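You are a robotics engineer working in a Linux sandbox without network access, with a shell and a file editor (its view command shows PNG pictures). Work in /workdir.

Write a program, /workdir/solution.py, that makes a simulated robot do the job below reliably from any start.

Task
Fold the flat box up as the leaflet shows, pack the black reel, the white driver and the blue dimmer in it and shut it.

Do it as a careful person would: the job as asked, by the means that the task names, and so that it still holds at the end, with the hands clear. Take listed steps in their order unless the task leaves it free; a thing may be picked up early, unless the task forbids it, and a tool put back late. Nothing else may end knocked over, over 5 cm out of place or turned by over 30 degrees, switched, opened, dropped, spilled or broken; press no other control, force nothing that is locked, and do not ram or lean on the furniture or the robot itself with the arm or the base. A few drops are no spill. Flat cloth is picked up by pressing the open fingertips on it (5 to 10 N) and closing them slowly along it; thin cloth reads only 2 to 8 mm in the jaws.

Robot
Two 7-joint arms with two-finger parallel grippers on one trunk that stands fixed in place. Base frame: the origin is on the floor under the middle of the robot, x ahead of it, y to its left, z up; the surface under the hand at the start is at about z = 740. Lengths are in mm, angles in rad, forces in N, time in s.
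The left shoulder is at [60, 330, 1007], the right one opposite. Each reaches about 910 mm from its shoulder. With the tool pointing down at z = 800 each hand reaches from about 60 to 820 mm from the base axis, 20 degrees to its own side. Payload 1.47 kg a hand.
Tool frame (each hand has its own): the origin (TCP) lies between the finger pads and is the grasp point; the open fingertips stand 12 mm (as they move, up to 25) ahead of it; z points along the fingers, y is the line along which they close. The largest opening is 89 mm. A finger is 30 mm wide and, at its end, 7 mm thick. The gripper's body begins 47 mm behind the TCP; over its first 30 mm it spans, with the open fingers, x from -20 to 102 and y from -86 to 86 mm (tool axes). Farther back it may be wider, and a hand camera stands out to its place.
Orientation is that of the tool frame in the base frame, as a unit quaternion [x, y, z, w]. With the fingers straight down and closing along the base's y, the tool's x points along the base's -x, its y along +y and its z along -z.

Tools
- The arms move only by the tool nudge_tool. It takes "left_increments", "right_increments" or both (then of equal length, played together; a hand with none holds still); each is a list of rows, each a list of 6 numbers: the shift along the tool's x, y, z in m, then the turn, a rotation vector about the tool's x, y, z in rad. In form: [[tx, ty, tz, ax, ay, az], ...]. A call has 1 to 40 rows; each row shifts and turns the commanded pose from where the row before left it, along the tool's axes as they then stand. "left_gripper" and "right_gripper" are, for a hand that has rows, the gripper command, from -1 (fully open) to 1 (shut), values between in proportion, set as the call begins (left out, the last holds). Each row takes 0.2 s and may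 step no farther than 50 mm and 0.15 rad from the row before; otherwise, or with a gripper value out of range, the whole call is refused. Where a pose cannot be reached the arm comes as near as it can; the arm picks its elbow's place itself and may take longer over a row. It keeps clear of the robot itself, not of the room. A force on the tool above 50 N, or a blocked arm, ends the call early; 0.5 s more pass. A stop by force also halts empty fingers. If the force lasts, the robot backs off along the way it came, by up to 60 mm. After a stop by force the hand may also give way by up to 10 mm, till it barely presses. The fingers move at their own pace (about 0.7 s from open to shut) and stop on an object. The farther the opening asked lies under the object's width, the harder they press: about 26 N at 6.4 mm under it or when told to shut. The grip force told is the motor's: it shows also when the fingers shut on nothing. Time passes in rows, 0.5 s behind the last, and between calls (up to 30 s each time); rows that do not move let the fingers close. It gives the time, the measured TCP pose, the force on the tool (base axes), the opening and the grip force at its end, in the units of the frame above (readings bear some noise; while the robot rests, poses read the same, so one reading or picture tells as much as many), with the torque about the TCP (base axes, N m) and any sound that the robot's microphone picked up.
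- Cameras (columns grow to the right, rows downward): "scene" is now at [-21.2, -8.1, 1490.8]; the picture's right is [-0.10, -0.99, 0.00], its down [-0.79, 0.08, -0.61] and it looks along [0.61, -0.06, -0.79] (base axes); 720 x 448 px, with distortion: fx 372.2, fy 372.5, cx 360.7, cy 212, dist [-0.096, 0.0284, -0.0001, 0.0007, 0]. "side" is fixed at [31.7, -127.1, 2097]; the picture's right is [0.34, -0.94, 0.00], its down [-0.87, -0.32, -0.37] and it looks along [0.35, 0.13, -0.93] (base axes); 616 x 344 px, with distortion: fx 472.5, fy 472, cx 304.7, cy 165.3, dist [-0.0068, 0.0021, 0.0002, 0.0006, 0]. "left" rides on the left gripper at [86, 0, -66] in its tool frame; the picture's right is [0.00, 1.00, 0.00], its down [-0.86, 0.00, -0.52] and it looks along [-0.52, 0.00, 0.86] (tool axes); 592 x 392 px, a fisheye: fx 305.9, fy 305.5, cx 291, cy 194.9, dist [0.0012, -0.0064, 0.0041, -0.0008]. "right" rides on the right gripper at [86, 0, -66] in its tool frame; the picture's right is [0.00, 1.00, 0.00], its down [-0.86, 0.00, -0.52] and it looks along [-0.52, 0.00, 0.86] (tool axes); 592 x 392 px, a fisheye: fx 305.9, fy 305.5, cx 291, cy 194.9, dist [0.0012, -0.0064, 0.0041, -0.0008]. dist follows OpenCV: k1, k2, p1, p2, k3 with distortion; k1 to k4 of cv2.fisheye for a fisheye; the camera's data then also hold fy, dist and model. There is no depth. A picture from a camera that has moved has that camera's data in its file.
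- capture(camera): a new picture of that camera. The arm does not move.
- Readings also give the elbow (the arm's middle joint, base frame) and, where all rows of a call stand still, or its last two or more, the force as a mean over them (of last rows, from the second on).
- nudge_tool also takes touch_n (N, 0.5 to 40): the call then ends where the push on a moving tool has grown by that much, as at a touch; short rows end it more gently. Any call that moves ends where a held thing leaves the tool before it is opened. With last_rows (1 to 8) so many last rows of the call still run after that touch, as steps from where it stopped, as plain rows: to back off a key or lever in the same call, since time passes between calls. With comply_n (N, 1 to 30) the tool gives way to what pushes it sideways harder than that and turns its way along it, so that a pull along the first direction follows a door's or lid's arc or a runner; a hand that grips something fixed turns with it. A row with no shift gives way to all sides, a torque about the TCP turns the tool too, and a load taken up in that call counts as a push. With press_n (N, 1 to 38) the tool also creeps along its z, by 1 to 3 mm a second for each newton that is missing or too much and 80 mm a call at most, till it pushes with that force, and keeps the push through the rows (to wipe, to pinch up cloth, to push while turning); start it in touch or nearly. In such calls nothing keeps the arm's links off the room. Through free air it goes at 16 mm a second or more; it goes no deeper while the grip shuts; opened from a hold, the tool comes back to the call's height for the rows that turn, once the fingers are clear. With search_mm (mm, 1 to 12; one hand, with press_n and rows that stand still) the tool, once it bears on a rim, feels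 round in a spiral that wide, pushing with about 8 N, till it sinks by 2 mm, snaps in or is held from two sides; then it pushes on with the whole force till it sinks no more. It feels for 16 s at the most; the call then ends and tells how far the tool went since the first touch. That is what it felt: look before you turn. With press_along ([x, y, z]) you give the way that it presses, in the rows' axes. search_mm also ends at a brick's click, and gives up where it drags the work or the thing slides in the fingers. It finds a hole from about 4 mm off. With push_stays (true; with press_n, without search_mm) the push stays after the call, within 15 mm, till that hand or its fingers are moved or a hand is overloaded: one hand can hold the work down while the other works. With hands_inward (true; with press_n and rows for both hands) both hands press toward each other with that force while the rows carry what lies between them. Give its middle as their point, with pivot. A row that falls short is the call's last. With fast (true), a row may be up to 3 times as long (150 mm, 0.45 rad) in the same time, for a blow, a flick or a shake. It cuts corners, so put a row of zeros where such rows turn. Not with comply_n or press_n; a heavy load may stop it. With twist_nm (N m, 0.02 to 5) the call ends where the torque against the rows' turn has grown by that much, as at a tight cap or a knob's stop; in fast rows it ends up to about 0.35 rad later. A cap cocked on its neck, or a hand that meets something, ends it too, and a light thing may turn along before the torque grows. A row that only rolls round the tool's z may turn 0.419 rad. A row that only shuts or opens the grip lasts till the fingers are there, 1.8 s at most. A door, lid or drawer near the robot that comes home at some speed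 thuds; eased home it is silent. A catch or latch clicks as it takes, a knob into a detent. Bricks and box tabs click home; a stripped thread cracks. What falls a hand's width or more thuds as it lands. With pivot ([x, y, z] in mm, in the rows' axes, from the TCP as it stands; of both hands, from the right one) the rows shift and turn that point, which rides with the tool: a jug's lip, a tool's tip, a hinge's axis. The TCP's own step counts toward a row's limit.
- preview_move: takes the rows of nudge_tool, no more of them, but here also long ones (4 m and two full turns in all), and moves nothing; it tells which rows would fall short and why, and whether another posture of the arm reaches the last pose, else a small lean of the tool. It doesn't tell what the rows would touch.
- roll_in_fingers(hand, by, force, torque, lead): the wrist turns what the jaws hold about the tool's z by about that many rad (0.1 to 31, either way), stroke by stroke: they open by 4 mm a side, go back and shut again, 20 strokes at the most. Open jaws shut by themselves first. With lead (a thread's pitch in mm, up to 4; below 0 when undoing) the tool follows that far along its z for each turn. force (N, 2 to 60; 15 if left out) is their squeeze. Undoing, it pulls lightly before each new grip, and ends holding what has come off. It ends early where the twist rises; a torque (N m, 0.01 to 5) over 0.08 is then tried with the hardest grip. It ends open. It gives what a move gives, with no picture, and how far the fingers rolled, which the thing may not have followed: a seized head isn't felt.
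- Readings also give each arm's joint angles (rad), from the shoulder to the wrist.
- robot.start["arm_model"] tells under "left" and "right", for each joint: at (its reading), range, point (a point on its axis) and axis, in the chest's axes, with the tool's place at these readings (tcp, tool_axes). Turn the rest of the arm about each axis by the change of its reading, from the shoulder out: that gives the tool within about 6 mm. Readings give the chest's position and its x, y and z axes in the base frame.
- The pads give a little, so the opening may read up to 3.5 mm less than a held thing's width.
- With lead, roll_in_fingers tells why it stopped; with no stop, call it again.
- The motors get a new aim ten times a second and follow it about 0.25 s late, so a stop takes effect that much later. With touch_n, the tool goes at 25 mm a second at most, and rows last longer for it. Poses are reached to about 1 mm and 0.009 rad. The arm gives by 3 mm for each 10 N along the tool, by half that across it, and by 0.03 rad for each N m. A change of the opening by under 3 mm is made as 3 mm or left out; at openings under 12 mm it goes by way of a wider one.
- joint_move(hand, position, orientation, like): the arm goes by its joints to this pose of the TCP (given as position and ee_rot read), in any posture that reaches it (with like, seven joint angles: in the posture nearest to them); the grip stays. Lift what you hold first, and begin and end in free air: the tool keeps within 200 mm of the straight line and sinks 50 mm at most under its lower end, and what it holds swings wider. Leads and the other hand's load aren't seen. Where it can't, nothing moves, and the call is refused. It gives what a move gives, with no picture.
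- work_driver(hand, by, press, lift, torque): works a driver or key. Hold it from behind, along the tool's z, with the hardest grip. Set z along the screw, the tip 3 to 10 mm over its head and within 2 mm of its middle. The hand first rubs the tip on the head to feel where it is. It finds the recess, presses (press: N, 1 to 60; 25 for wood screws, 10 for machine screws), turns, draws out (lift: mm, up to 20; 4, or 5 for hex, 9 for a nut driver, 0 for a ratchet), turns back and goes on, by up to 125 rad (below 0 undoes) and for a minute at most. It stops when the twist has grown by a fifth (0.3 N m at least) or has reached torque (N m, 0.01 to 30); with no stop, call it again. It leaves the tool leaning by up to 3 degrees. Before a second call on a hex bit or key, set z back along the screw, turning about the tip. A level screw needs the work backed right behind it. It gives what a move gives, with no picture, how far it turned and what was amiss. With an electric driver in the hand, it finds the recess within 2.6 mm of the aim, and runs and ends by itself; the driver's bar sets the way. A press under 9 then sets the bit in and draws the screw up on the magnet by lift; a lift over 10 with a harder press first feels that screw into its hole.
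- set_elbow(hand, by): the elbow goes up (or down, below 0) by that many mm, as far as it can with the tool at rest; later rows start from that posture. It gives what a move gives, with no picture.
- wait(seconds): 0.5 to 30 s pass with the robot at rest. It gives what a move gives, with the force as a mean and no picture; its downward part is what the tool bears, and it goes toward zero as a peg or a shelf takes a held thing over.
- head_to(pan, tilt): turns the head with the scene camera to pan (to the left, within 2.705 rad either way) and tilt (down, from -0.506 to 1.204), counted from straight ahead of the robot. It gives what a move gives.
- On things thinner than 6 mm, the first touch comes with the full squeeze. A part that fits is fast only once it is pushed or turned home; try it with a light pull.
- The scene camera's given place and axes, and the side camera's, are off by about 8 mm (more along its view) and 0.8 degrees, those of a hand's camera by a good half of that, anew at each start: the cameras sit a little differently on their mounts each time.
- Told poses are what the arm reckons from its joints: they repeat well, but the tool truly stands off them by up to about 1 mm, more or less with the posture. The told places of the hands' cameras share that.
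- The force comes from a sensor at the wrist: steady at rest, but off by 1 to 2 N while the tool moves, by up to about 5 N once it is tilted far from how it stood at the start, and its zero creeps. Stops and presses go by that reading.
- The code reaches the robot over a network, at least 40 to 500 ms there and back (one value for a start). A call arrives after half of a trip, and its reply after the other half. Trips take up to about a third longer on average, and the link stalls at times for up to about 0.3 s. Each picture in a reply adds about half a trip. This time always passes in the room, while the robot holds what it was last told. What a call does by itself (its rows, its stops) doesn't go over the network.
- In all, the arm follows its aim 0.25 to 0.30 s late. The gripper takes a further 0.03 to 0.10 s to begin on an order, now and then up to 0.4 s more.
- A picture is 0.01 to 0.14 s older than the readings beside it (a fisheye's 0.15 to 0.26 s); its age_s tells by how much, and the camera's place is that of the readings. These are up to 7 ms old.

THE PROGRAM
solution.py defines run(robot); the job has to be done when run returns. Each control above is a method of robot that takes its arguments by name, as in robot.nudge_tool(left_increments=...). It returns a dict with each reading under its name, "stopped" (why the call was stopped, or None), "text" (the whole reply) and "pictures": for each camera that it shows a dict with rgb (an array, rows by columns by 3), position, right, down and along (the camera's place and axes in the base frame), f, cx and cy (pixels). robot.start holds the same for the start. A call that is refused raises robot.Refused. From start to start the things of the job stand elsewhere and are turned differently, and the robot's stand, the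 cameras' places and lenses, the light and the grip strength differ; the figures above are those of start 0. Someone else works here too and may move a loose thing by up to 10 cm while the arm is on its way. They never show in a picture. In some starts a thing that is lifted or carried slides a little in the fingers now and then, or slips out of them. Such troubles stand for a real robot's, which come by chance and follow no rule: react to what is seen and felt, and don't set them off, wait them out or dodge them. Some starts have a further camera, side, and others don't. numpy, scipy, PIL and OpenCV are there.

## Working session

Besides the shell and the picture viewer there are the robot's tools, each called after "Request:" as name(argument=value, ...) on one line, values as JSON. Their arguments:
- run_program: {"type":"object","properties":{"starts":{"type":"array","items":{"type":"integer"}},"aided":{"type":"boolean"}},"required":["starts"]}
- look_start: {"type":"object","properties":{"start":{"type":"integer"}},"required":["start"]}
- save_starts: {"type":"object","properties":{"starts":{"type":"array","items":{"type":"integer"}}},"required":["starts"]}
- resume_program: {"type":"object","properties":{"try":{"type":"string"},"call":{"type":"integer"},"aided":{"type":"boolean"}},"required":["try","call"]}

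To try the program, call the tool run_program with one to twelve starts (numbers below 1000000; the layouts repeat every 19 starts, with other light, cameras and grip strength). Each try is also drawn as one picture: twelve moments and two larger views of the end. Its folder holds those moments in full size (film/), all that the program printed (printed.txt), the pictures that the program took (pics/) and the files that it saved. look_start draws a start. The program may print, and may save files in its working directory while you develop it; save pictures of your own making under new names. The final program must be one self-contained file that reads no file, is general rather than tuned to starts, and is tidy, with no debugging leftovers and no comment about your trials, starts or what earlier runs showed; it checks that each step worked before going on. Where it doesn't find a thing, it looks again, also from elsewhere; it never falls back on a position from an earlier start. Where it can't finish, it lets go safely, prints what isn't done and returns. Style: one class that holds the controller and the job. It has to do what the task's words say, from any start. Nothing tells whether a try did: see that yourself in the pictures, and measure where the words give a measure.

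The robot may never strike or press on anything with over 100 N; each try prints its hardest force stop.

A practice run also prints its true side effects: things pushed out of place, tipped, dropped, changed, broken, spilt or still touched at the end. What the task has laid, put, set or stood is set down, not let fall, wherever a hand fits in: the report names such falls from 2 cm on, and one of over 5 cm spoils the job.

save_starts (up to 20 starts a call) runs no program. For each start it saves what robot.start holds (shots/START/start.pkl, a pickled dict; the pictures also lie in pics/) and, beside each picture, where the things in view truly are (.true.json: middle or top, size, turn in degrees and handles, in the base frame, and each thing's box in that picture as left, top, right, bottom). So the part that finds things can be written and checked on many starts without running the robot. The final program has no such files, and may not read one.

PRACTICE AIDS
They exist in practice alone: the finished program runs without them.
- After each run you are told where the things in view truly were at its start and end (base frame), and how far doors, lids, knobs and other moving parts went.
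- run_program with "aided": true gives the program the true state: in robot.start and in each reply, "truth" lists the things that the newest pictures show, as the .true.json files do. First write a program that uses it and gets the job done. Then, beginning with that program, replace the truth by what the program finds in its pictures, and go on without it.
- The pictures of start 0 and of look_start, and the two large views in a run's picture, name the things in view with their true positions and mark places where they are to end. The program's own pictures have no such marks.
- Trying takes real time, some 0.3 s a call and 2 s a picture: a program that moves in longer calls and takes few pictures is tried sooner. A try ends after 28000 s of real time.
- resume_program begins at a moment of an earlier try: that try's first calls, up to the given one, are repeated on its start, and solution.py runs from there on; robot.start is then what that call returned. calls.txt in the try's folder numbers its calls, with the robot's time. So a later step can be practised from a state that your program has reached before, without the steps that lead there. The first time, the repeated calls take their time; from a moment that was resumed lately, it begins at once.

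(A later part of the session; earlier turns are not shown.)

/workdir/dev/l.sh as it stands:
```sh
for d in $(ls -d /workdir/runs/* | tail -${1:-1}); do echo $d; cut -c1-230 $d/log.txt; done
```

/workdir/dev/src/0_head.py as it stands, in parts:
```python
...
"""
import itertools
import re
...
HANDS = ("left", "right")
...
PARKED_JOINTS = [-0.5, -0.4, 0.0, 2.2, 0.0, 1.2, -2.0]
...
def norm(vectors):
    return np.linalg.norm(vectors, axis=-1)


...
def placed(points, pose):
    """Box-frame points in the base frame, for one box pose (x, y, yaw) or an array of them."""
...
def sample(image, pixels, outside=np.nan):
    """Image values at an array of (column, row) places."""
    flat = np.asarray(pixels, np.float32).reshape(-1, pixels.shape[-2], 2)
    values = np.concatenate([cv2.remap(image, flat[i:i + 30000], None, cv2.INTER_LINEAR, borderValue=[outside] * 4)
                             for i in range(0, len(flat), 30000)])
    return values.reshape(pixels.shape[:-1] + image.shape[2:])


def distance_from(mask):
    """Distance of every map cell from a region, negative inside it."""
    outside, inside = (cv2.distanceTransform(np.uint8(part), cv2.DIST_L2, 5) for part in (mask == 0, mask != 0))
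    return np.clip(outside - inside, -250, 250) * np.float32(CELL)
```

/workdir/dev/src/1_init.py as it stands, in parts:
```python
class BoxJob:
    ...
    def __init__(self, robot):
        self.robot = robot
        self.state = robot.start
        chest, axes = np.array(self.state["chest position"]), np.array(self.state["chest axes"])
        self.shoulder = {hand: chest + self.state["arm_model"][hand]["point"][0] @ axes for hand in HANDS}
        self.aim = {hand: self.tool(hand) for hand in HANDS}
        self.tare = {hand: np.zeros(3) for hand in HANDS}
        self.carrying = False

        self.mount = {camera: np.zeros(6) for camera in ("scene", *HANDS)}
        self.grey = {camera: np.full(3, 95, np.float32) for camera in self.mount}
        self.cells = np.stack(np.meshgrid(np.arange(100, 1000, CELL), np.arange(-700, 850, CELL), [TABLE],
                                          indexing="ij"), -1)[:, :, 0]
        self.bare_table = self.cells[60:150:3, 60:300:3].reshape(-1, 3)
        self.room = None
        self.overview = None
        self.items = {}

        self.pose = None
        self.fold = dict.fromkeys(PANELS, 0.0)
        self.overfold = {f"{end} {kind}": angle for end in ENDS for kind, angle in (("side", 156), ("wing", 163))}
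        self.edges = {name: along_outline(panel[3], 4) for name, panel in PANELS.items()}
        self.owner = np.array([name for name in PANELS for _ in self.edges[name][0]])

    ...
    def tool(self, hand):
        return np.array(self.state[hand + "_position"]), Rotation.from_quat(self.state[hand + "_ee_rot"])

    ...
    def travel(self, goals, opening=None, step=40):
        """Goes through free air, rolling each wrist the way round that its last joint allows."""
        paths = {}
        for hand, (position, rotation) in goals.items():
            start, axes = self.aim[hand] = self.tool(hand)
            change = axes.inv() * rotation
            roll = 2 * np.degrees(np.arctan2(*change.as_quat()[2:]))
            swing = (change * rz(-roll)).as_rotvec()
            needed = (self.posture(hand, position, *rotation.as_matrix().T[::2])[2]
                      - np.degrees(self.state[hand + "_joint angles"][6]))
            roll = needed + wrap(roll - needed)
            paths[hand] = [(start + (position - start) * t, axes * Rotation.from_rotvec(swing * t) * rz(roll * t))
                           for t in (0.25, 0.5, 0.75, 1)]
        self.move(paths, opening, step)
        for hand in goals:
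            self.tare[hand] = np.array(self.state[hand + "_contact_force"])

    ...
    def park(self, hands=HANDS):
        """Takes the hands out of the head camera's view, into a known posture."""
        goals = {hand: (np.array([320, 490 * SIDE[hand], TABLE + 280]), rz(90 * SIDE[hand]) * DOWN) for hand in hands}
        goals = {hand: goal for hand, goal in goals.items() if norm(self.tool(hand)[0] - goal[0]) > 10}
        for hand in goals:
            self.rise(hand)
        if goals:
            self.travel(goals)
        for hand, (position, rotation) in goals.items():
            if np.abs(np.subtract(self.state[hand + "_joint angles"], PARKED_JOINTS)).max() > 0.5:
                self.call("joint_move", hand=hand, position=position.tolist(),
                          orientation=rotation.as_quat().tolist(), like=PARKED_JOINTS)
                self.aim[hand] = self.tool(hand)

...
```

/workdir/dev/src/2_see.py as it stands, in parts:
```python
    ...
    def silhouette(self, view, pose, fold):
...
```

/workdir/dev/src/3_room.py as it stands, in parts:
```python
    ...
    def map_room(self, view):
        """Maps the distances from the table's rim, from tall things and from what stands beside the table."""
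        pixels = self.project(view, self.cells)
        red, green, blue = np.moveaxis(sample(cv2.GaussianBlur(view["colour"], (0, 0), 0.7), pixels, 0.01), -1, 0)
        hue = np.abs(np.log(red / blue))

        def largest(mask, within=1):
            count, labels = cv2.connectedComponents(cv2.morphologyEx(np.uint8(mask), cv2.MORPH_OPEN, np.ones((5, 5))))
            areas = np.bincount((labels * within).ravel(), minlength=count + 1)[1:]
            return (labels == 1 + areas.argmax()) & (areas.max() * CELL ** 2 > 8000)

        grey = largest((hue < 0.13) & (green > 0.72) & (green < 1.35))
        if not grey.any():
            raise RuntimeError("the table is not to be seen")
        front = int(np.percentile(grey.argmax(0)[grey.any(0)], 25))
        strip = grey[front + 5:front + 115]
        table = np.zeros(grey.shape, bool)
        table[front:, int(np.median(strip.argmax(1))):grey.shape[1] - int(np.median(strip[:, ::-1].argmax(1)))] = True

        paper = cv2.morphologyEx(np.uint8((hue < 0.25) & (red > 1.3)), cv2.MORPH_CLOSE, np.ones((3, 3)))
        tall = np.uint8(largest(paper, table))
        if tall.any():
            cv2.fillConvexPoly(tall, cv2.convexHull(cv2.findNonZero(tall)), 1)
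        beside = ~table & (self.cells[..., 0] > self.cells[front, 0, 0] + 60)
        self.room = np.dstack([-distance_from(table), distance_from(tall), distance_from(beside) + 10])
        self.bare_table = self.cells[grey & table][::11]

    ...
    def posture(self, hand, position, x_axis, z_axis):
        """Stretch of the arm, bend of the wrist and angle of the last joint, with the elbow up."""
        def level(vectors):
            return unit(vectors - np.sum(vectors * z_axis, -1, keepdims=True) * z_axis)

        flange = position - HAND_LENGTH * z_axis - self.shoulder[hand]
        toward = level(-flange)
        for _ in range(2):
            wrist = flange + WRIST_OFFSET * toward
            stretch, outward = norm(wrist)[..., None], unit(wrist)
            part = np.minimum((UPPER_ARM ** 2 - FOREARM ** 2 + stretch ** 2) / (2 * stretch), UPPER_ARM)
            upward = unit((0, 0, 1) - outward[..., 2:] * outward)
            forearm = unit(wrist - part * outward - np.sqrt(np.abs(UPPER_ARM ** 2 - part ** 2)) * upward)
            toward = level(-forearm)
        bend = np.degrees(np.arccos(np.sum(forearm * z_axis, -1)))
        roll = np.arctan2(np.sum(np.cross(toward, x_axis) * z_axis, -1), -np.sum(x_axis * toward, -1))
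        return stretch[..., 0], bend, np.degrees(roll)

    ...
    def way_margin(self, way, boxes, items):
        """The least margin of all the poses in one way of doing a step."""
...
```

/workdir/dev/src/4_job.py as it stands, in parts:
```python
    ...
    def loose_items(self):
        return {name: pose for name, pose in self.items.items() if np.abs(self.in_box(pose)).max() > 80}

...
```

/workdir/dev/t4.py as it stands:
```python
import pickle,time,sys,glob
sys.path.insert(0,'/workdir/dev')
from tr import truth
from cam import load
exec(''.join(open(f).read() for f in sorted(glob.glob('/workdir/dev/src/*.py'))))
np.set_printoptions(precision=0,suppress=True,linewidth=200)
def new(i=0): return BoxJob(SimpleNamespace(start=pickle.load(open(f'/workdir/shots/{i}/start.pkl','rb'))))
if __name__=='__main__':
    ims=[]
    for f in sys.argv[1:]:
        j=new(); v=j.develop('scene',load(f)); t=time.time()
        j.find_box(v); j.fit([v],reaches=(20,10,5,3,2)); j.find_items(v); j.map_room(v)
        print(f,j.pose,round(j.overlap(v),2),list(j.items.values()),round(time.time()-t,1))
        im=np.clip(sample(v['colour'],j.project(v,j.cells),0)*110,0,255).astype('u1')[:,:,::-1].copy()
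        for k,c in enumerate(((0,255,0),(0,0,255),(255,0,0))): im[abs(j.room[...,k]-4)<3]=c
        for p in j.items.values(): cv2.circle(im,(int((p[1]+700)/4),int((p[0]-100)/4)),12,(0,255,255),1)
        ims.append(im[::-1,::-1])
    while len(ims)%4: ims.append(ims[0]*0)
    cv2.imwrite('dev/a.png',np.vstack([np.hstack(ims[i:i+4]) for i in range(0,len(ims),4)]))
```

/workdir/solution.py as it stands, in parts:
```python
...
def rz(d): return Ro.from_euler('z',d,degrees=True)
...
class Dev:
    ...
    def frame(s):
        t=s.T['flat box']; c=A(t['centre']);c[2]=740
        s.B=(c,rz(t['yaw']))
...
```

View /workdir/dev/a.png

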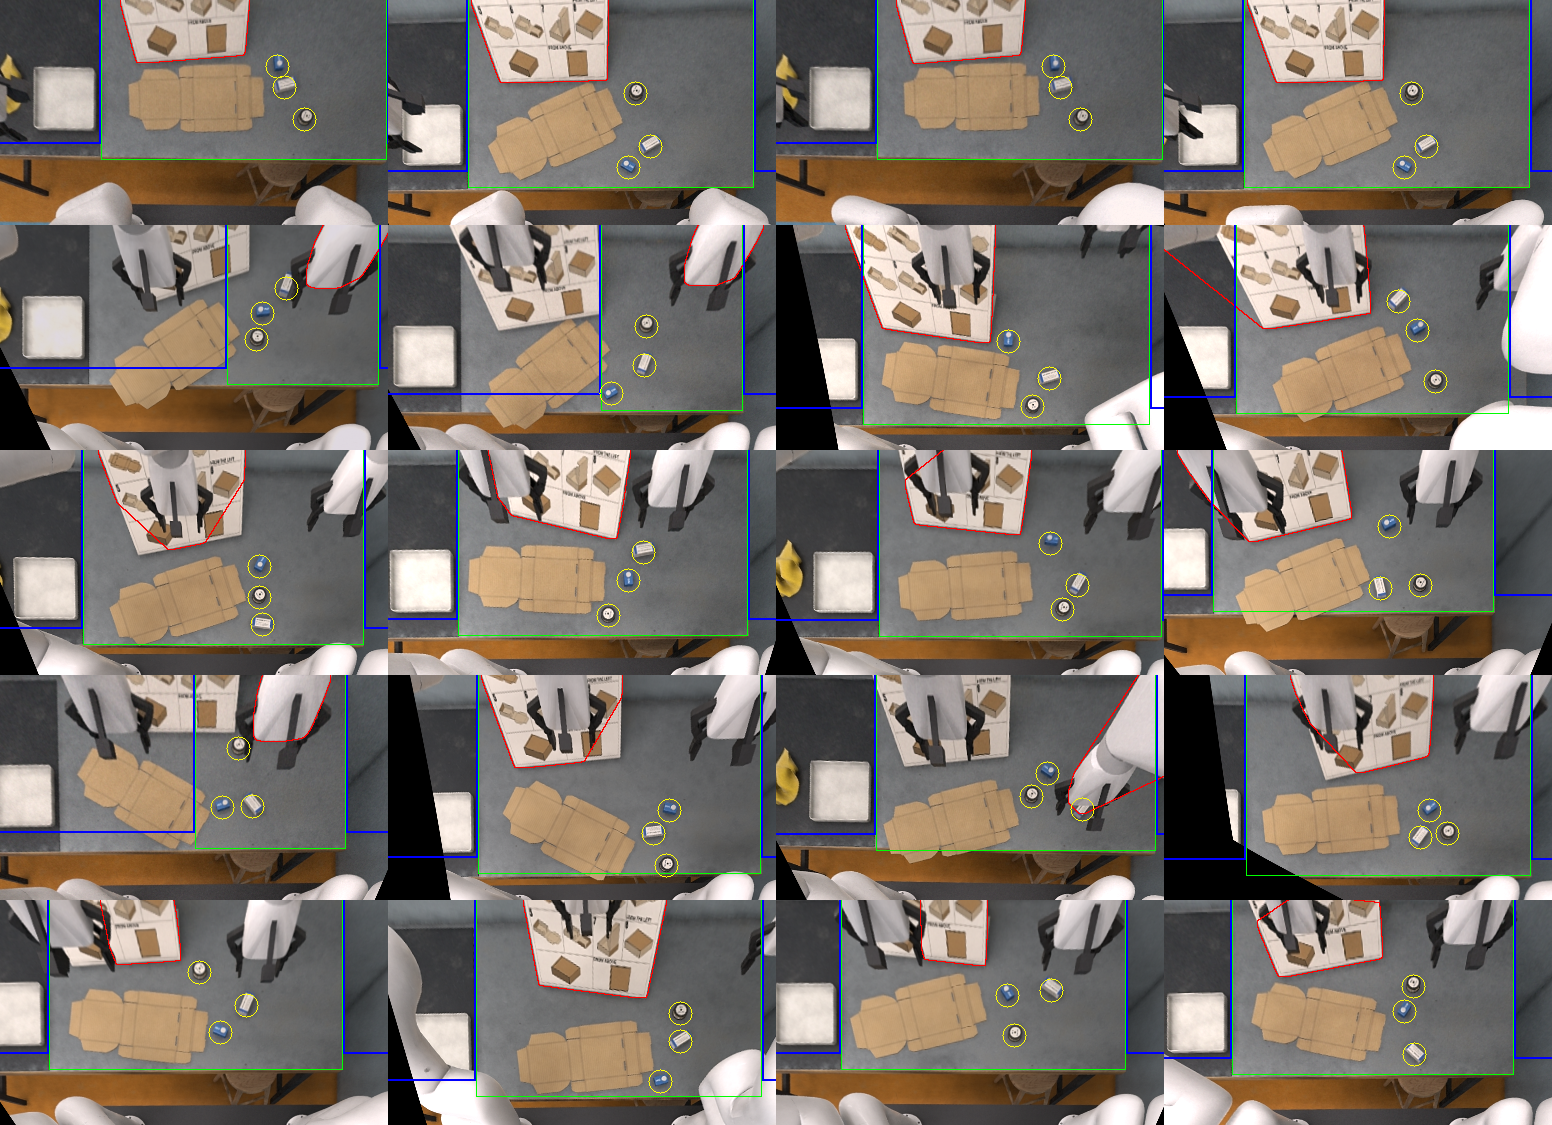

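```bash
cd /workdir; python3 - <<'E'
p='dev/src/3_room.py'; s=open(p).read()
s=s.replace('''        grey = largest((hue < 0.13) & (green > 0.72) & (green < 1.35))
''','''        box = distance_from(sample(self.silhouette(view, self.pose, self.fold), pixels, 0)) < 10
        grey = (hue < 0.13) & (green > 0.72) & (green < 1.35)
        grey &= largest(grey | box & (self.cells[..., 0] > self.pose[0]))
''')
s=s.replace('''        paper = cv2.morphologyEx(np.uint8((hue < 0.25) & (red > 1.3)), cv2.MORPH_CLOSE, np.ones((3, 3)))
        tall = np.uint8(largest(paper, table))
''','''        paper = (red > 1.3) & ~box & table
        for pose in self.items.values():
            paper &= norm(self.cells[..., :2] - pose[:2] - (14, 0)) > 36
        tall = np.uint8(largest(cv2.morphologyEx(np.uint8(paper), cv2.MORPH_CLOSE, np.ones((5, 5)))))
''')
s=s.replace("def largest(mask, within=1)","def largest(mask)").replace("(labels * within).ravel()","labels.ravel()")
open(p,'w').write(s)
E
cat > dev/aid.py <<'E'


import time, traceback, pickle
np.set_printoptions(precision=1,suppress=True,linewidth=250)
LOG=open('log.txt','w'); FULL=open('full.txt','w')
def log(*a,full=False):
    print(*a,file=FULL); FULL.flush()
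    if not full: print(*a,file=LOG); LOG.flush()
def short(n): return ''.join(w[0] for w in n.split()).upper()+('g' if 'wing' in n else '')
class Dev(BoxJob):
    n=0; T={}; last={}
    def call(s,control,**kw):
        r=super().call(control,**kw); s.n+=1
        tr=r.get('truth')
        if tr is not None: s.T.update({t['name']:t for t in (tr['things'] if isinstance(tr,dict) else tr)})
        extra=[l[:150] for l in r['text'].split('\n') if not l.startswith(('left_','right_','clock','chest','head','left joint','right joint')) and 'as much as was asked' not in l]
        if (extra and control!='capture') or r.get('stopped'): log('  !',s.n,extra,full=not r.get('stopped') and 'heard' not in r['text'] and 'reach' not in r['text'])
        if s.pose is not None:
            f=s.frame(180); o=''
            for h in HANDS:
                p,R=s.tool(h); w=s.state[h+'_grip_width']
                if p[2]<TABLE+230: o+=' %s%s F%s w%.1f'%(h[0].upper(),rz(-s.pose[2]).apply(p-R.apply(tip(w))-placed((0,0,0),s.pose)),f.push(h),w)
            who=[x.name for x in traceback.extract_stack() if x.name not in('call','move','shift','grip','picture','<listcomp>')][-1]
            log(s.n,who,o,s.changes(),full=True)
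        return r
    def tf(s): return {n[9:].replace('left','near').replace('right','far').replace('lid wing','wing').replace('lid flap','flap'):t['now'] for n,t in s.T.items() if 'now' in t}
    def tp(s):
        t=s.T.get('flat box'); return np.r_[t['centre'][:2],t['yaw']] if t else np.zeros(3)
    def changes(s):
        o=[]
        for n,a in s.tf().items():
            if abs(a-s.last.get(n,0))>=.7: o.append('%s=%.0f'%(short(n),a)); s.last[n]=a
        if str(s.tp())!=s.last.get('p'): s.last['p']=str(s.tp()); o.append(s.last['p'])
        return ' '.join(o)
    def travel(s,goals,*a,**k):
        try: super().travel(goals,*a,**k)
        finally:
            for h,(p,R) in goals.items():
                log('   J',h[0],np.degrees(s.state[h+'_joint angles']).round(),np.round(s.posture(h,p,*R.as_matrix().T[::2])),'e%.1f'%norm(s.tool(h)[0]-p),full=True)
    def slide(s,goal):
        log(s.n,'slide',s.pose,'->',goal); super().slide(goal)
    def make_room(s,steps):
        w=super().make_room(steps)
        log(s.n,'  at',s.pose,'err',s.pose-s.tp() if s.T else '','margins',np.round([s.way_margin(x,s.pose[None],s.loose_items())[0] for x in steps[0].ways]))
        return w
    def attempt(s,steps):
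        pickle.dump({k:getattr(s,k) for k in ('pose','fold','mount','overfold','items','grey','bare_table','room')}|{'step':steps[0].name},open('state_%d.pkl'%s.n,'wb'))
        n=s.n; ok=super().attempt(steps); T=s.tf()
        o=' '.join('%s=%.1f/%.1f'%(short(k),a,T.get(k,0)) for k,a in s.fold.items() if abs(a-s.last.get('e'+k,0))>1 or abs(T.get(k,0)-s.last.get('t'+k,0))>1)
        for k,a in s.fold.items(): s.last['e'+k]=a; s.last['t'+k]=T.get(k,0)
        log('%d-%d'%(n,s.n),steps[0].name,'OK' if ok else 'FAILED',o)
        if not ok:
            s.fails=getattr(s,'fails',0)+1
            if s.fails>MAXFAIL: raise SystemError('dev stop')
        return ok
    def steps(s):
        S=list(super().steps())
        return S[[x.name for x in S].index(RESUME['step']):] if RESUME else S
    def calibrate(s):
        if RESUME: s.__dict__.update(RESUME); return
        super().calibrate(); log(s.n,'calib',s.pose,s.tp(),s.mount)
_print=print
def print(*a,**k):
    if 'file' not in k: log('PRINT',*a)
    _print(*a,**k)
def run(robot):
    j=Dev(robot)
    try: j.run()
    except Exception: log(traceback.format_exc()[-900:])
    log('end',j.state['clock'])
E
cat > dev/b.py <<'E'
# b.py            -> final solution.py ; b.py dev [maxfail] [state.pkl] -> with logging
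import sys,glob,py_compile
s=''.join(open(f).read() for f in sorted(glob.glob('/workdir/dev/src/*.py')))
if len(sys.argv)>1:
    s+=open('/workdir/dev/aid.py').read()+'MAXFAIL=%s\n'%(sys.argv[2] if len(sys.argv)>2 else 99)
    s+='RESUME=pickle.loads(%r)\n'%open(sys.argv[3],'rb').read() if len(sys.argv)>3 else 'RESUME=None\n'
open('/workdir/solution.py','w').write(s); py_compile.compile('/workdir/solution.py',doraise=True)
E
sed -i "s/,'grey','bare_table','room')/,'grey')/" dev/aid.py
python3 dev/b.py dev 1; wc solution.py
```

```text
 1328  7924 69790 solution.py
```

Request:
run_program(starts=[7], aided=true)

```text
start 7: the program ran to its end; ended at 22 s after 8 calls; force stops 0; side effects: none; picture: runs/030_start7/film.png
truly, at the start (base frame, mm): flat box middle [457.0, 28.0, 741.0], turned 5.0 degrees; black reel middle [365.0, -288.0, 748.0], turned -18.0 degrees; flat box inside top [457.0, 30.0, 743.0], turned 5.0 degrees; white driver middle [465.0, -347.0, 749.0], turned 151.0 degrees; blue dimmer middle [636.0, -242.0, 749.0], turned -98.0 degrees; flat box back wall middle [448.0, 139.0, 741.0], turned to -0.0 degrees (shut 90.0, open 0.0); flat box right back ear middle [553.0, 148.0, 741.0], turned to 0.0 degrees (shut 90.0, open 0.0); flat box right side middle [563.0, 38.0, 741.0], turned to 0.0 degrees (shut 90.0, open 0.0); flat box left back ear middle [342.0, 130.0, 741.0], turned to 0.0 degrees (shut 90.0, open 0.0); flat box left side middle [351.0, 19.0, 741.0], turned to 0.0 degrees (shut 90.0, open 0.0); flat box lid middle [438.0, 245.0, 741.0], turned to 0.0 degrees (shut 90.0, open 0.0); flat box front wall middle [467.0, -82.0, 741.0], turned to -0.0 degrees (shut 90.0, open 0.0); flat box right lid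 wing middle [534.0, 256.0, 741.0], turned to 0.0 degrees (shut 90.0, open 0.0); flat box left lid wing middle [343.0, 240.0, 741.0], turned to 0.0 degrees (shut 90.0, open 0.0); flat box wall top middle [469.0, -110.0, 741.0], turned to -0.0 degrees (shut 90.0, open 0.0); flat box right front ear middle [572.0, -75.0, 741.0], turned to -0.0 degrees (shut 90.0, open 0.0)
truly, at the end (base frame, mm): flat box middle [457.0, 28.0, 741.0], turned 5.0 degrees; black reel middle [365.0, -288.0, 748.0], turned -18.0 degrees; flat box inside top [457.0, 30.0, 743.0], turned 5.0 degrees; white driver middle [465.0, -347.0, 749.0], turned 151.0 degrees; blue dimmer middle [636.0, -242.0, 749.0], turned -98.0 degrees; flat box left side middle [351.0, 19.0, 741.0], turned to 0.0 degrees (shut 90.0, open 0.0); flat box back wall middle [448.0, 139.0, 741.0], turned to -0.0 degrees (shut 90.0, open 0.0); flat box front wall middle [467.0, -82.0, 741.0], turned to -0.0 degrees (shut 90.0, open 0.0); flat box right side middle [563.0, 38.0, 741.0], turned to 0.0 degrees (shut 90.0, open 0.0); flat box left back ear middle [342.0, 130.0, 741.0], turned to 0.0 degrees (shut 90.0, open 0.0); flat box left front ear middle [361.0, -93.0, 741.0], turned to -0.0 degrees (shut 90.0, open 0.0); flat box wall top middle [469.0, -110.0, 741.0], turned to -0.0 degrees (shut 90.0, open 0.0); flat box right back ear middle [553.0, 148.0, 741.0], turned to 0.0 degrees (shut 90.0, open 0.0); flat box right front ear middle [572.0, -75.0, 741.0], turned to -0.0 degrees (shut 90.0, open 0.0); flat box inner wall middle [471.0, -138.0, 741.0], turned to 0.0 degrees (shut 90.0, open 0.0); flat box lid middle [438.0, 245.0, 741.0], turned to 0.0 degrees (shut 90.0, open 0.0)
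truly, parts that move: flat box back wall turns from 90 (shut) to 0 (open) degrees: -0 at the start, -0 to -0 on the way, -0 at the end; flat box right back ear turns from 90 (shut) to 0 (open) degrees: 0 at the start, 0 to 0 on the way, 0 at the end; flat box right side turns from 90 (shut) to 0 (open) degrees: 0 at the start, 0 to 0 on the way, 0 at the end; flat box left back ear turns from 90 (shut) to 0 (open) degrees: 0 at the start, 0 to 0 on the way, 0 at the end; flat box left side turns from 90 (shut) to 0 (open) degrees: 0 at the start, 0 to 0 on the way, 0 at the end; flat box lid turns from 90 (shut) to 0 (open) degrees: 0 at the start, 0 to 0 on the way, 0 at the end; flat box front wall turns from 90 (shut) to 0 (open) degrees: -0 at the start, -0 to -0 on the way, -0 at the end; flat box right lid wing turns from 90 (shut) to 0 (open) degrees: 0 at the start, 0 to 0 on the way, 0 at the end
Stopped: a pose is out of reach. Not done: fold up the near side, fold up the far side, fold in the far back ear, fold in the near back ear, fold in the far front ear, fold in the near front ear, roll the front wall over, fold up the near wing, fold up the far wing, crease the flap, raise the back wall, pack the black reel, pack the white driver, pack the blue dimmer, shut the lid.
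```

```bash
cd /workdir; sh dev/l.sh
```

```text
/workdir/runs/030_start7
  ! 7 ['left hand out of reach, approached as far as the arm can: row 27 (row 27: joint 7 at its end (1 is at the shoulder); short by 3.0 mm and 0.122 rad)']
PRINT Stopped: a pose is out of reach. Not done: fold up the near side, fold up the far side, fold in the far back ear, fold in the near back ear, fold in the far front ear, fold in the near front ear, roll the front wall over, fo
  ! 8 ['left hand out of reach, approached as far as the arm can: row 1 (row 1: joint 7 at its end (1 is at the shoulder); short by 17.0 mm and 0.122 rad)']
)
    ~~~~~~~~~^^^^^^^^^^^^^^^^^^^^^^
  File "solution.py", line 246, in move
    raise RuntimeError(reply["stopped"] or "a pose is out of reach")
RuntimeError: a pose is out of reach

During handling of the above exception, another exception occurred:

Traceback (most recent call last):
  File "solution.py", line 1324, in run
    try: j.run()
         ~~~~~^^
  File "solution.py", line 1252, in run
    self.park()
    ~~~~~~~~~^^
  File "solution.py", line 299, in park
    self.travel(goals)
    ~~~~~~~~~~~^^^^^^^
  File "solution.py", line 1292, in travel
    try: super().travel(goals,*a,**k)
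         ~~~~~~~~~~~~~~^^^^^^^^^^^^^^
  File "solution.py", line 278, in travel
    self.move(paths, opening, step)
    ~~~~~~~~~^^^^^^^^^^^^^^^^^^^^^^
  File "solution.py", line 246, in move
    raise RuntimeError(reply["stopped"] or "a pose is out of reach")
RuntimeError: a pose is out of reach

end 22.0
```

```bash
cd /workdir; head -20 runs/030*/full.txt | cut -c1-200; grep -n "def .*(self" solution.py | wc -l
```

```text
   J l [  -6.  -37.  -20.  138.  -12.   77. -109.] [ 347.   88. -122.] e0.5
   J r [ 32. -53. -43. 136. -33.  88. -87.] [347.  88. 122.] e0.5
5 travel  L[  2.6  44.6 194.6] F[-0.2 -0.1 -0.3] w88.9 [457.  28.   5.]
   J l [ 21.  -4.   4. 130.  32.  48. -85.] [387.  58. -78.] e2.0
6 look_down  L[  2.6  44.6 194.6] F[-0. -0. -0.] w88.9 
  ! 7 ['left hand out of reach, approached as far as the arm can: row 27 (row 27: joint 7 at its end (1 is at the shoulder); short by 3.0 mm and 0.122 rad)']
7 travel  L[-14.9  17.3 201.4] F[ 0.1 -0.3 -0.2] w88.9 
   J l [ 143.  -88.  -64.  127.  -88.  102. -175.] [373.  52.  58.] e21.8
PRINT Stopped: a pose is out of reach. Not done: fold up the near side, fold up the far side, fold in the far back ear, fold in the near back ear, fold in the far front ear, fold in the near front ear
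  ! 8 ['left hand out of reach, approached as far as the arm can: row 1 (row 1: joint 7 at its end (1 is at the shoulder); short by 17.0 mm and 0.122 rad)']
8 travel  L[-14.3  17.6 202.2] F[ 0.2 -0.1 -0.5] w88.9 
   J l [ 143.  -88.  -64.  127.  -88.  102. -175.] [ 347.   88. -122.] e473.3
)
    ~~~~~~~~~^^^^^^^^^^^^^^^^^^^^^^
  File "solution.py", line 246, in move
    raise RuntimeError(reply["stopped"] or "a pose is out of reach")
RuntimeError: a pose is out of reach

During handling of the above exception, another exception occurred:

76
```

```bash
cd /workdir; python3 - <<'E'
p='dev/src/3_room.py'; s=open(p).read()
s=s.replace("np.cross(toward, x_axis)","np.cross(x_axis, toward)").replace("and angle of the last joint,","and roll of the last joint,")
open(p,'w').write(s)
p='dev/src/1_init.py'; s=open(p).read()
s=s.replace('''        self.shoulder = {hand: chest + self.state["arm_model"][hand]["point"][0] @ axes for hand in HANDS}
''','''        arms = self.state["arm_model"]
        self.shoulder = {hand: chest + arms[hand]["point"][0] @ axes for hand in HANDS}
        self.roll_sign = {hand: np.sign(np.dot(arms[hand]["axis"][6], arms[hand]["tool_axes"][2])) for hand in HANDS}
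''')
s=s.replace('''- np.degrees(self.state[hand + "_joint angles"][6]))''','''- self.roll_sign[hand] * np.degrees(self.state[hand + "_joint angles"][6]))''')
s=s.replace('''        if goals:
            self.travel(goals)
        for hand, (position, rotation) in goals.items():
            if np.abs(np.subtract(self.state[hand + "_joint angles"], PARKED_JOINTS)).max() > 0.5:
''','''        if goals:
            with contextlib.suppress(RuntimeError):
                self.travel(goals)
        for hand, (position, rotation) in goals.items():
            drift = np.abs(np.subtract(self.state[hand + "_joint angles"], PARKED_JOINTS)).max()
            if drift > 0.5 or norm(self.tool(hand)[0] - position) > 10:
''')
open(p,'w').write(s)
p='dev/src/0_head.py'; s=open(p).read()
s=s.replace("import itertools","import contextlib\nimport itertools")
open(p,'w').write(s)
E
python3 dev/b.py dev 1
```

```text
(no output)
```

Request:
run_program(starts=[7], aided=true)

```text
start 7: the program ran to its end; ended at 1189 s after 468 calls; force stops 0; side effects: none; picture: runs/031_start7/film.png
truly, at the start (base frame, mm): flat box middle [457.0, 28.0, 741.0], turned 5.0 degrees; black reel middle [365.0, -288.0, 748.0], turned -18.0 degrees; flat box inside top [457.0, 30.0, 743.0], turned 5.0 degrees; white driver middle [465.0, -347.0, 749.0], turned 151.0 degrees; blue dimmer middle [636.0, -242.0, 749.0], turned -98.0 degrees; flat box back wall middle [448.0, 139.0, 741.0], turned to -0.0 degrees (shut 90.0, open 0.0); flat box right back ear middle [553.0, 148.0, 741.0], turned to 0.0 degrees (shut 90.0, open 0.0); flat box right side middle [563.0, 38.0, 741.0], turned to 0.0 degrees (shut 90.0, open 0.0); flat box left back ear middle [342.0,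 130.0, 741.0], turned to 0.0 degrees (shut 90.0, open 0.0); flat box left side middle [351.0, 19.0, 741.0], turned to 0.0 degrees (shut 90.0, open 0.0); flat box lid middle [438.0, 245.0, 741.0], turned to 0.0 degrees (shut 90.0, open 0.0); flat box front wall middle [467.0, -82.0, 741.0], turned to -0.0 degrees (shut 90.0, open 0.0); flat box right lid wing middle [534.0, 256.0, 741.0], turned to 0.0 degrees (shut 90.0, open 0.0); flat box left lid wing middle [343.0, 240.0, 741.0], turned to 0.0 degrees (shut 90.0, open 0.0); flat box wall top middle [469.0, -110.0, 741.0], turned to -0.0 degrees (shut 90.0, open 0.0); flat box right front ear middle [572.0, -75.0, 741.0], turned to -0.0 degrees (shut 90.0, open 0.0)
truly, at the end (base frame, mm): flat box middle [441.0, 29.0, 741.0], turned 3.0 degrees; black reel middle [407.0, 55.0, 751.0], turned -15.0 degrees; flat box inside top [441.0, 31.0, 743.0], turned 3.0 degrees; white driver middle [445.0, -6.0, 752.0], turned 4.0 degrees; blue dimmer middle [473.0, 61.0, 752.0], turned 3.0 degrees; flat box wall top middle [446.0, -55.0, 791.0], turned to 81.2 degrees (shut 90.0, open 0.0); flat box lid flap middle [445.0, -46.0, 769.0], turned to 86.6 degrees (shut 90.0, open 0.0); flat box inner wall middle [445.0, -51.0, 767.0], turned to 97.8 degrees (shut 90.0, open 0.0); flat box lid middle [441.0, 36.0, 790.0], turned to 93.1 degrees (shut 90.0, open 0.0); flat box front wall middle [446.0, -58.0, 766.0], turned to 89.5 degrees (shut 90.0, open 0.0); flat box left front ear middle [394.0, -57.0, 765.0], turned to 89.6 degrees (shut 90.0, open 0.0); flat box right front ear middle [497.0, -52.0, 765.0], turned to 89.6 degrees (shut 90.0, open 0.0); flat box left lid wing middle [367.0, 29.0, 771.0], turned to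 98.3 degrees (shut 90.0, open 0.0); flat box right lid wing middle [516.0, 37.0, 771.0], turned to 96.1 degrees (shut 90.0, open 0.0); flat box left side middle [361.0, 25.0, 766.0], turned to 91.5 degrees (shut 90.0, open 0.0); flat box right side middle [522.0, 33.0, 766.0], turned to 91.5 degrees (shut 90.0, open 0.0)
truly, parts that move: flat box back wall turns from 90 (shut) to 0 (open) degrees: -0 at the start, -0.8 to 90.6 on the way, 87.5 at the end; flat box right back ear turns from 90 (shut) to 0 (open) degrees: 0 at the start, -76.1 to 162.6 on the way, 89.5 at the end; flat box right side turns from 90 (shut) to 0 (open) degrees: 0 at the start, 0 to 160.1 on the way, 91.5 at the end; flat box left back ear turns from 90 (shut) to 0 (open) degrees: 0 at the start, -71.1 to 164.9 on the way, 89.5 at the end; flat box left side turns from 90 (shut) to 0 (open) degrees: 0 at the start, 0 to 158.5 on the way, 91.5 at the end; flat box lid turns from 90 (shut) to 0 (open) degrees: 0 at the start, 0 to 93.1 on the way, 93.1 at the end; flat box front wall turns from 90 (shut) to 0 (open) degrees: -0 at the start, -0 to 90.7 on the way, 89.5 at the end; flat box right lid wing turns from 90 (shut) to 0 (open) degrees: 0 at the start, 0 to 166 on the way, 96.1 at the end
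The box is folded, packed and shut.
```

```bash
cd /workdir; sh dev/l.sh
```

```text
/workdir/runs/031_start7
23 calib [457.6  28.    5.1] [457.  28.   5.] {'scene': array([-7.4, -7. , -2.5,  0.3,  0.1,  0.3]), 'left': array([-0.3,  4.1,  3. ,  0.2,  0.3,  0.1]), 'right': array([-1.7,  5. , -2.8, -0.5,  0.2,  0.4])}
24   at [457.7  28.    5.1] err [0.7 0.  0.1] margins [28. 28. 28. 28.]
  ! 44 ['stopped in row 5 (right hand): the held thing left the tool; the commanded pose is now the measured one']
23-52 fold up the near side OK NS=93.4/94.8 NFE=-38.5/-40.3 NBE=-38.3/-40.3
54   at [461.1  28.    5.6] err [1.1 0.  0.6] margins [ 11.  20. -28. -11.]
  ! 77 ['stopped in row 5 (left hand): the held thing left the tool; the commanded pose is now the measured one']
52-85 fold up the far side OK FS=94.7/95.8 FFE=-44.7/-43.5 FBE=-44.3/-43.5
87   at [460.1  28.7   6.4] err [ 1.1 -0.3  0.4] margins [-9. 18.]
85-107 fold in the far back ear OK FS=88.3/89.7 FBE=92.0/93.9
109   at [460.1  29.    6.6] err [ 1.1 -0.   0.6] margins [11.  0.]
107-127 fold in the near back ear OK NS=88.5/89.7 NBE=92.0/94.3
129 slide [460.8  28.4   6.6] -> [428.8  28.4   0. ]
143   at [436.6  29.3   2.8] err [ 0.6 -0.7 -0.2] margins [-12.  11.]
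127-165 fold in the far front ear OK FS=90.6/91.9 FFE=92.0/92.7
167   at [436.9  28.9   2.7] err [ 0.9 -1.1  0.7] margins [11. -5.]
165-188 fold in the near front ear OK NS=90.4/91.9 NFE=92.0/93.2
190   at [436.9  28.7   2.6] err [ 0.9 -0.3  0.6] margins [30.]
  ! 217 ['stopped in row 7 (right hand): the held thing left the tool; the commanded pose is now the measured one']
188-231 roll the front wall over OK FW=88.7/89.5 WT=82.0/79.8 IW=98.0/99.2 NS=89.3/91.5 NFE=92.0/89.6 FFE=92.0/89.6
233   at [437.9  29.    2.6] err [ 0.9 -1.   0.6] margins [ 13. -22.]
  ! 241 ['heard: click, click']
231-262 fold up the near wing FAILED NWg=90.2/93.1
264   at [439.4  29.2   2. ] err [ 1.4 -0.8  0. ] margins [ 22. -20.]
262-287 fold up the near wing OK NWg=96.4/98.9
289   at [439.6  29.2   2.1] err [ 1.6 -0.8  0.1] margins [-24.  20.]
287-318 fold up the far wing OK FWg=94.9/96.4
320   at [441.1  31.1   2.6] err [ 1.1 -0.9  0.6] margins [21.]
318-347 crease the flap OK F=38.7/44.7
349   at [441.5  30.7   2.5] err [ 1.5 -1.3  0.5] margins [21.]
347-374 raise the back wall OK BW=40.9/43.0 L=15.5/10.8 F=38.7/50.4
  ! 388 []
374-394 pack the black reel OK 
  ! 408 []
394-415 pack the white driver OK 
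  ! 429 []
415-435 pack the blue dimmer OK 
  ! 457 ['stopped in row 4 (left hand): the held thing left the tool; the commanded pose is now the measured one']
435-468 shut the lid OK BW=85.4/87.5 L=92.4/93.1 F=88.0/86.6 NBE=92.0/89.5 FBE=92.0/89.5
PRINT The box is folded, packed and shut.
end 1188.2
```

View /workdir/runs/031_start7/film.png

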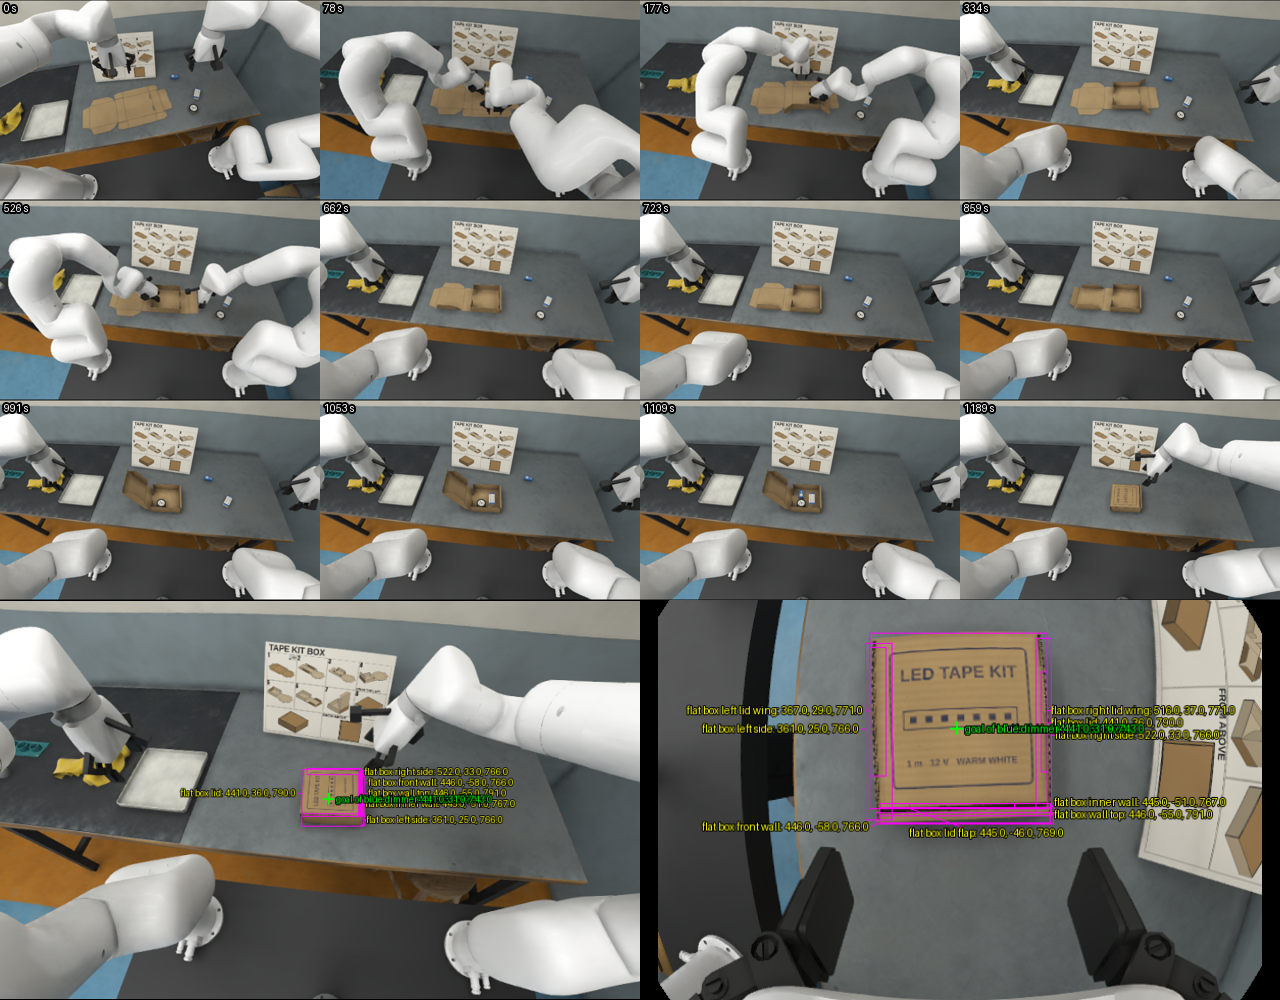

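```bash
cd /workdir; cp -r dev/src dev/src_v1; cat > dev/f.sh <<'E'
# f.sh RUNGLOB from to
awk -v a=$2 -v b=$3 '$1~/^[0-9]+$/{n=$1} n>=a&&n<=b' /workdir/runs/$1/full.txt | sed 's/  */ /g; s/\[ /[/g' | cut -c1-200
E
sh dev/f.sh 031_start7 196 246; grep -E "^ *(388|223)" runs/031_start7/calls.txt | cut -c1-300
```

```text
196 press L[-0.3 44.1 5.2] F[2.8 -1.6 -7.1] w0.0 R[1.3 -212.8 110.8] F[-0.2 0. 0.2] w70.0 
197 press L[-0.2 44. 4.3] F[3.1 -1.7 -16.9] w0.0 R[1.2 -212.9 110.8] F[-0.1 0. 0.2] w70.0 
198 press L[-0.2 44.1 4.3] F[3.1 -1.2 -27.1] w0.0 R[1.1 -212.9 110.9] F[-0. -0. 0.2] w70.0 
199 press L[-0.2 44.1 4.4] F[1.1 0.1 -30.4] w0.0 R[1.1 -212.9 110.9] F[-0.1 0. 0.2] w70.0 
200 get_under L[-0.2 44.1 4.4] F[1.2 0.1 -30.3] w0.0 R[-1. -217.1 4.7] F[0.1 -0. -0. ] w70.0 
201 get_under L[-0.2 44.1 4.4] F[1.2 0.1 -30.3] w0.0 R[-0.5 -215.3 0.7] F[1.2 2. -4.6] w70.7 
202 get_under L[-0.1 44.1 4.4] F[1.2 -0.1 -30.4] w0.0 R[-0.8 -208.5 0.7] F[-0.8 3.6 -0.6] w70.0 
203 get_under L[-0.1 44.3 4.4] F[1.3 -0.4 -30.5] w0.0 R[-0.9 -208.2 0.7] F[-0.8 8.1 -1.2] w70.0 
204 get_under L[-0.1 44.4 4.4] F[1.3 -0.7 -30.6] w0.0 R[-1.7 -207.8 3.6] F[-0.2 8.5 0.3] w70.0 FW=2 WT=1 IW=1 [436. 30. 2.]
205 get_under L[0.1 44.8 4.3] F[1.2 -1.3 -31. ] w0.0 R[1.9 -208.2 4.9] F[-0.5 7.3 -0. ] w70.0 FW=4 WT=2 IW=2 [437. 30. 2.]
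206 swing_up L[0.1 45. 4.3] F[1.3 -1.4 -30.8] w0.0 R[-0. -98.4 75.2] F[-0.5 1.3 -0.4] w70.3 FW=87 WT=8 IW=5
207 roll_front L[0.1 45. 4.3] F[1.3 -1.2 -30.5] w0.0 R[-0.2 -167.8 89.7] F[-0.3 -0.2 0.3] w70.0 FW=42 WT=4 IW=1
208 roll_front L[0.1 45. 4.3] F[1.1 -1.2 -30.7] w0.0 R[0.2 -169.4 146.9] F[-0.5 -0.3 0.4] w70.0 
209 travel L[0.1 45. 4.3] F[1.2 -1.3 -30.7] w0.0 R[-0.1 -199.2 141.6] F[-0.7 0. 0.5] w39.9 
 J r [-64. -14. 66. 138. 55. 63. -34.] [344. 64. -18.] e0.7
210 roll_front L[0.1 45. 4.3] F[1.2 -1. -30.4] w0.0 R[-0.5 -198.1 36.8] F[0.5 -0.3 -0.2] w39.9 
211 roll_front L[0.2 45. 4.3] F[1. -1.3 -30.7] w0.0 R[1. -103.9 64.1] F[-0.4 1.4 -0. ] w39.9 FW=85 WT=6 IW=2
212 roll_front L[0.2 45. 4.3] F[1.1 -1.3 -30.6] w0.0 R[0.9 -78.9 58. ] F[1. 4.4 -3.3] w40.2 FW=91 WT=26 IW=12
213 roll_front L[0.2 45. 4.3] F[0.9 -1.2 -30.4] w0.0 R[1.8 -67.1 38.5] F[1.9 0.8 -6.5] w41.6 FW=90 WT=71 IW=44
214 roll_front L[0.2 45. 4.3] F[1.1 -1.6 -30.7] w0.0 R[1.5 -66.9 26.3] F[0.6 -0.5 -3. ] w39.9 WT=93 IW=39
215 roll_front L[0.2 45. 4.3] F[1. -1.4 -30.5] w0.0 R[1.8 -70.6 20.7] F[-0.8 -1.4 -3.6] w30.4 FW=91 WT=98 IW=45
216 roll_front L[0.2 45. 4.3] F[1. -1.3 -30.6] w0.0 R[1.4 -74.4 17.2] F[-0.3 -2.2 -4.1] w23.1 FFE=92 NFE=92 IW=58
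 ! 217 ['stopped in row 7 (right hand): the held thing left the tool; the commanded pose is now the measured one']
217 roll_front L[0.4 45. 5.5] F[0.8 -1. -3.5] w0.0 R[0.3 -73.1 3.4] F[0.4 -0.4 -0.2] w26.9 FW=89 WT=97 FFE=90 NFE=90 IW=62
218 roll_front L[0.4 44.8 4.5] F[1.6 0.2 -32. ] w0.0 R[0.4 -73.1 3.4] F[-0.9 -0.1 -0.1] w26.9 
219 roll_front L[0.3 44.6 4.5] F[1.7 0.2 -32.1] w0.0 R[0. -73.3 3.6] F[-2.2 -5.4 3.2] w26.9 
220 roll_front L[0.3 44.6 4.5] F[1.4 0.4 -31.8] w0.0 R[-0.1 -77. 4.5] F[-1.1 -4.1 0.6] w19.6 WT=78 IW=90
221 roll_front L[0.3 44.5 4.5] F[1.5 0.5 -31.8] w0.0 R[-0.2 -78.3 4.7] F[-1.1 -5.2 0.3] w16.8 WT=74 IW=98
222 roll_front L[0.3 44.5 4.5] F[1.2 0.6 -31.6] w0.0 R[-0.4 -81.8 4.6] F[-0.5 -4. -0.4] w9.4 FW=90 WT=77 IW=104
223 roll_front L[0.3 44.4 4.5] F[1.3 0.6 -32. ] w0.0 R[-0.3 -81.7 4.5] F[1.4 -3.1 -1.1] w9.4 
224 roll_front L[0.3 44.4 4.5] F[1.1 0.6 -31.6] w0.0 R[0.6 -83. 5.2] F[0.3 -0.4 -0.5] w30.4 WT=79 IW=100
225 rise L[0.3 44.4 4.5] F[0.9 0.8 -31.3] w0.0 R[0.6 -82.8 114. ] F[0.3 -0.5 -0.2] w30.4 
226 rise L[0.3 44.6 5.3] F[0.9 -1.1 -4.2] w0.0 R[0.9 -82.6 113.9] F[0.4 -0.4 -0.3] w30.4 
227 rise L[0.1 44.4 118.9] F[0.1 -0.1 0.4] w0.0 R[1. -82.6 113.8] F[0.3 -0.4 -0.3] w30.4 
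228 travel 
 J r [-1. -38. -23. 138. -15. 78. -107.] [347. 88. -122.] e2.4
 J l [-31. -34. -1. 139. -0. 76. -121.] [347. 88. 122.] e1.7
229 survey 
230 travel R[-2. -64.3 173.9] F[-0.7 0. 0.5] w88.9 
 J r [30. -3. 0. 132. 33. 42. -83.] [375. 53. -75.] e1.1
231 look_down R[-2. -64.3 173.9] F[-0. -0. -0.] w88.9 
188-231 roll the front wall over OK FW=88.7/89.5 WT=82.0/79.8 IW=98.0/99.2 NS=89.3/91.5 NFE=92.0/89.6 FFE=92.0/89.6
232 travel 
 J r [-1. -38. -24. 139. -15. 77. -107.] [347. 88. -122.] e2.0
233 survey 
233 at [437.9 29. 2.6] err [0.9 -1. 0.6] margins [13. -22.]
234 travel R[26.8 192.5 108.1] F[-0.2 0.1 -0.3] w0.0 
 J r [34. 34. 19. 97. 17. 32. 32.] [522. 46. 31.] e3.7
235 travel L[-139.3 243.8 109.3] F[-0.1 0. -0. ] w45.5 R[26.8 192.3 108.3] F[0.2 -0. 0.1] w0.0 
 J l [-29. -58. 46. 166. 41. 68. -15.] [197. 67. -18.] e0.9
236 track L[-139.3 243.8 109.3] F[-0. -0. -0.] w45.5 R[26.8 192.3 108.3] F[0.2 -0. 0.1] w0.0 
237 track L[-139.3 243.8 109.3] F[-0. -0. -0.] w45.5 R[26.8 192.3 108.3] F[0.2 -0. 0.1] w0.0 
238 press L[-139.6 242.4 109.4] F[-0. -0.1 -0.1] w45.5 R[29.5 192.4 10.4] F[-0.3 0. 0.1] w0.0 
239 press L[-139.7 242.4 109.4] F[-0. -0. -0.] w45.5 R[30.7 192.4 4.4] F[0.7 1.1 -3.5] w0.0 IW=99
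240 press L[-139.8 242.3 109.5] F[-0. -0.1 -0.1] w45.5 R[31. 192.7 3.9] F[3. 2.6 -9.3] w0.0 
 ! 241 ['heard: click, click']
241 press L[-139.8 242.3 109.5] F[0.1 -0.1 -0.1] w45.5 R[31. 192.8 3.6] F[1. 0.4 -12.9] w0.0 
242 press L[-139.9 242.2 109.5] F[0.1 -0.1 -0.1] w45.5 R[30.8 192.8 3.5] F[3.9 4.2 -20.3] w0.0 
243 press L[-139.9 242.3 109.5] F[0.1 -0.1 -0.1] w45.5 R[30.8 192.8 3.4] F[0.7 1.8 -23.1] w0.0 
244 press L[-139.9 242.2 109.5] F[0.1 -0.1 -0.1] w45.5 R[30.8 192.8 3.4] F[1.1 1.6 -25.3] w0.0 
245 press L[-140. 242.3 109.5] F[-0. -0.1 -0.1] w45.5 R[30.9 192.8 3.4] F[0.3 0.3 -27.1] w0.0 
246 get_under L[-141.8 243.1 4.8] F[-0. -0.1 -0.3] w45.5 R[30.9 192.8 3.3] F[0.3 0.4 -27.1] w0.0 
223 573.4 s nudge_tool
388 982.2 s nudge_tool
```

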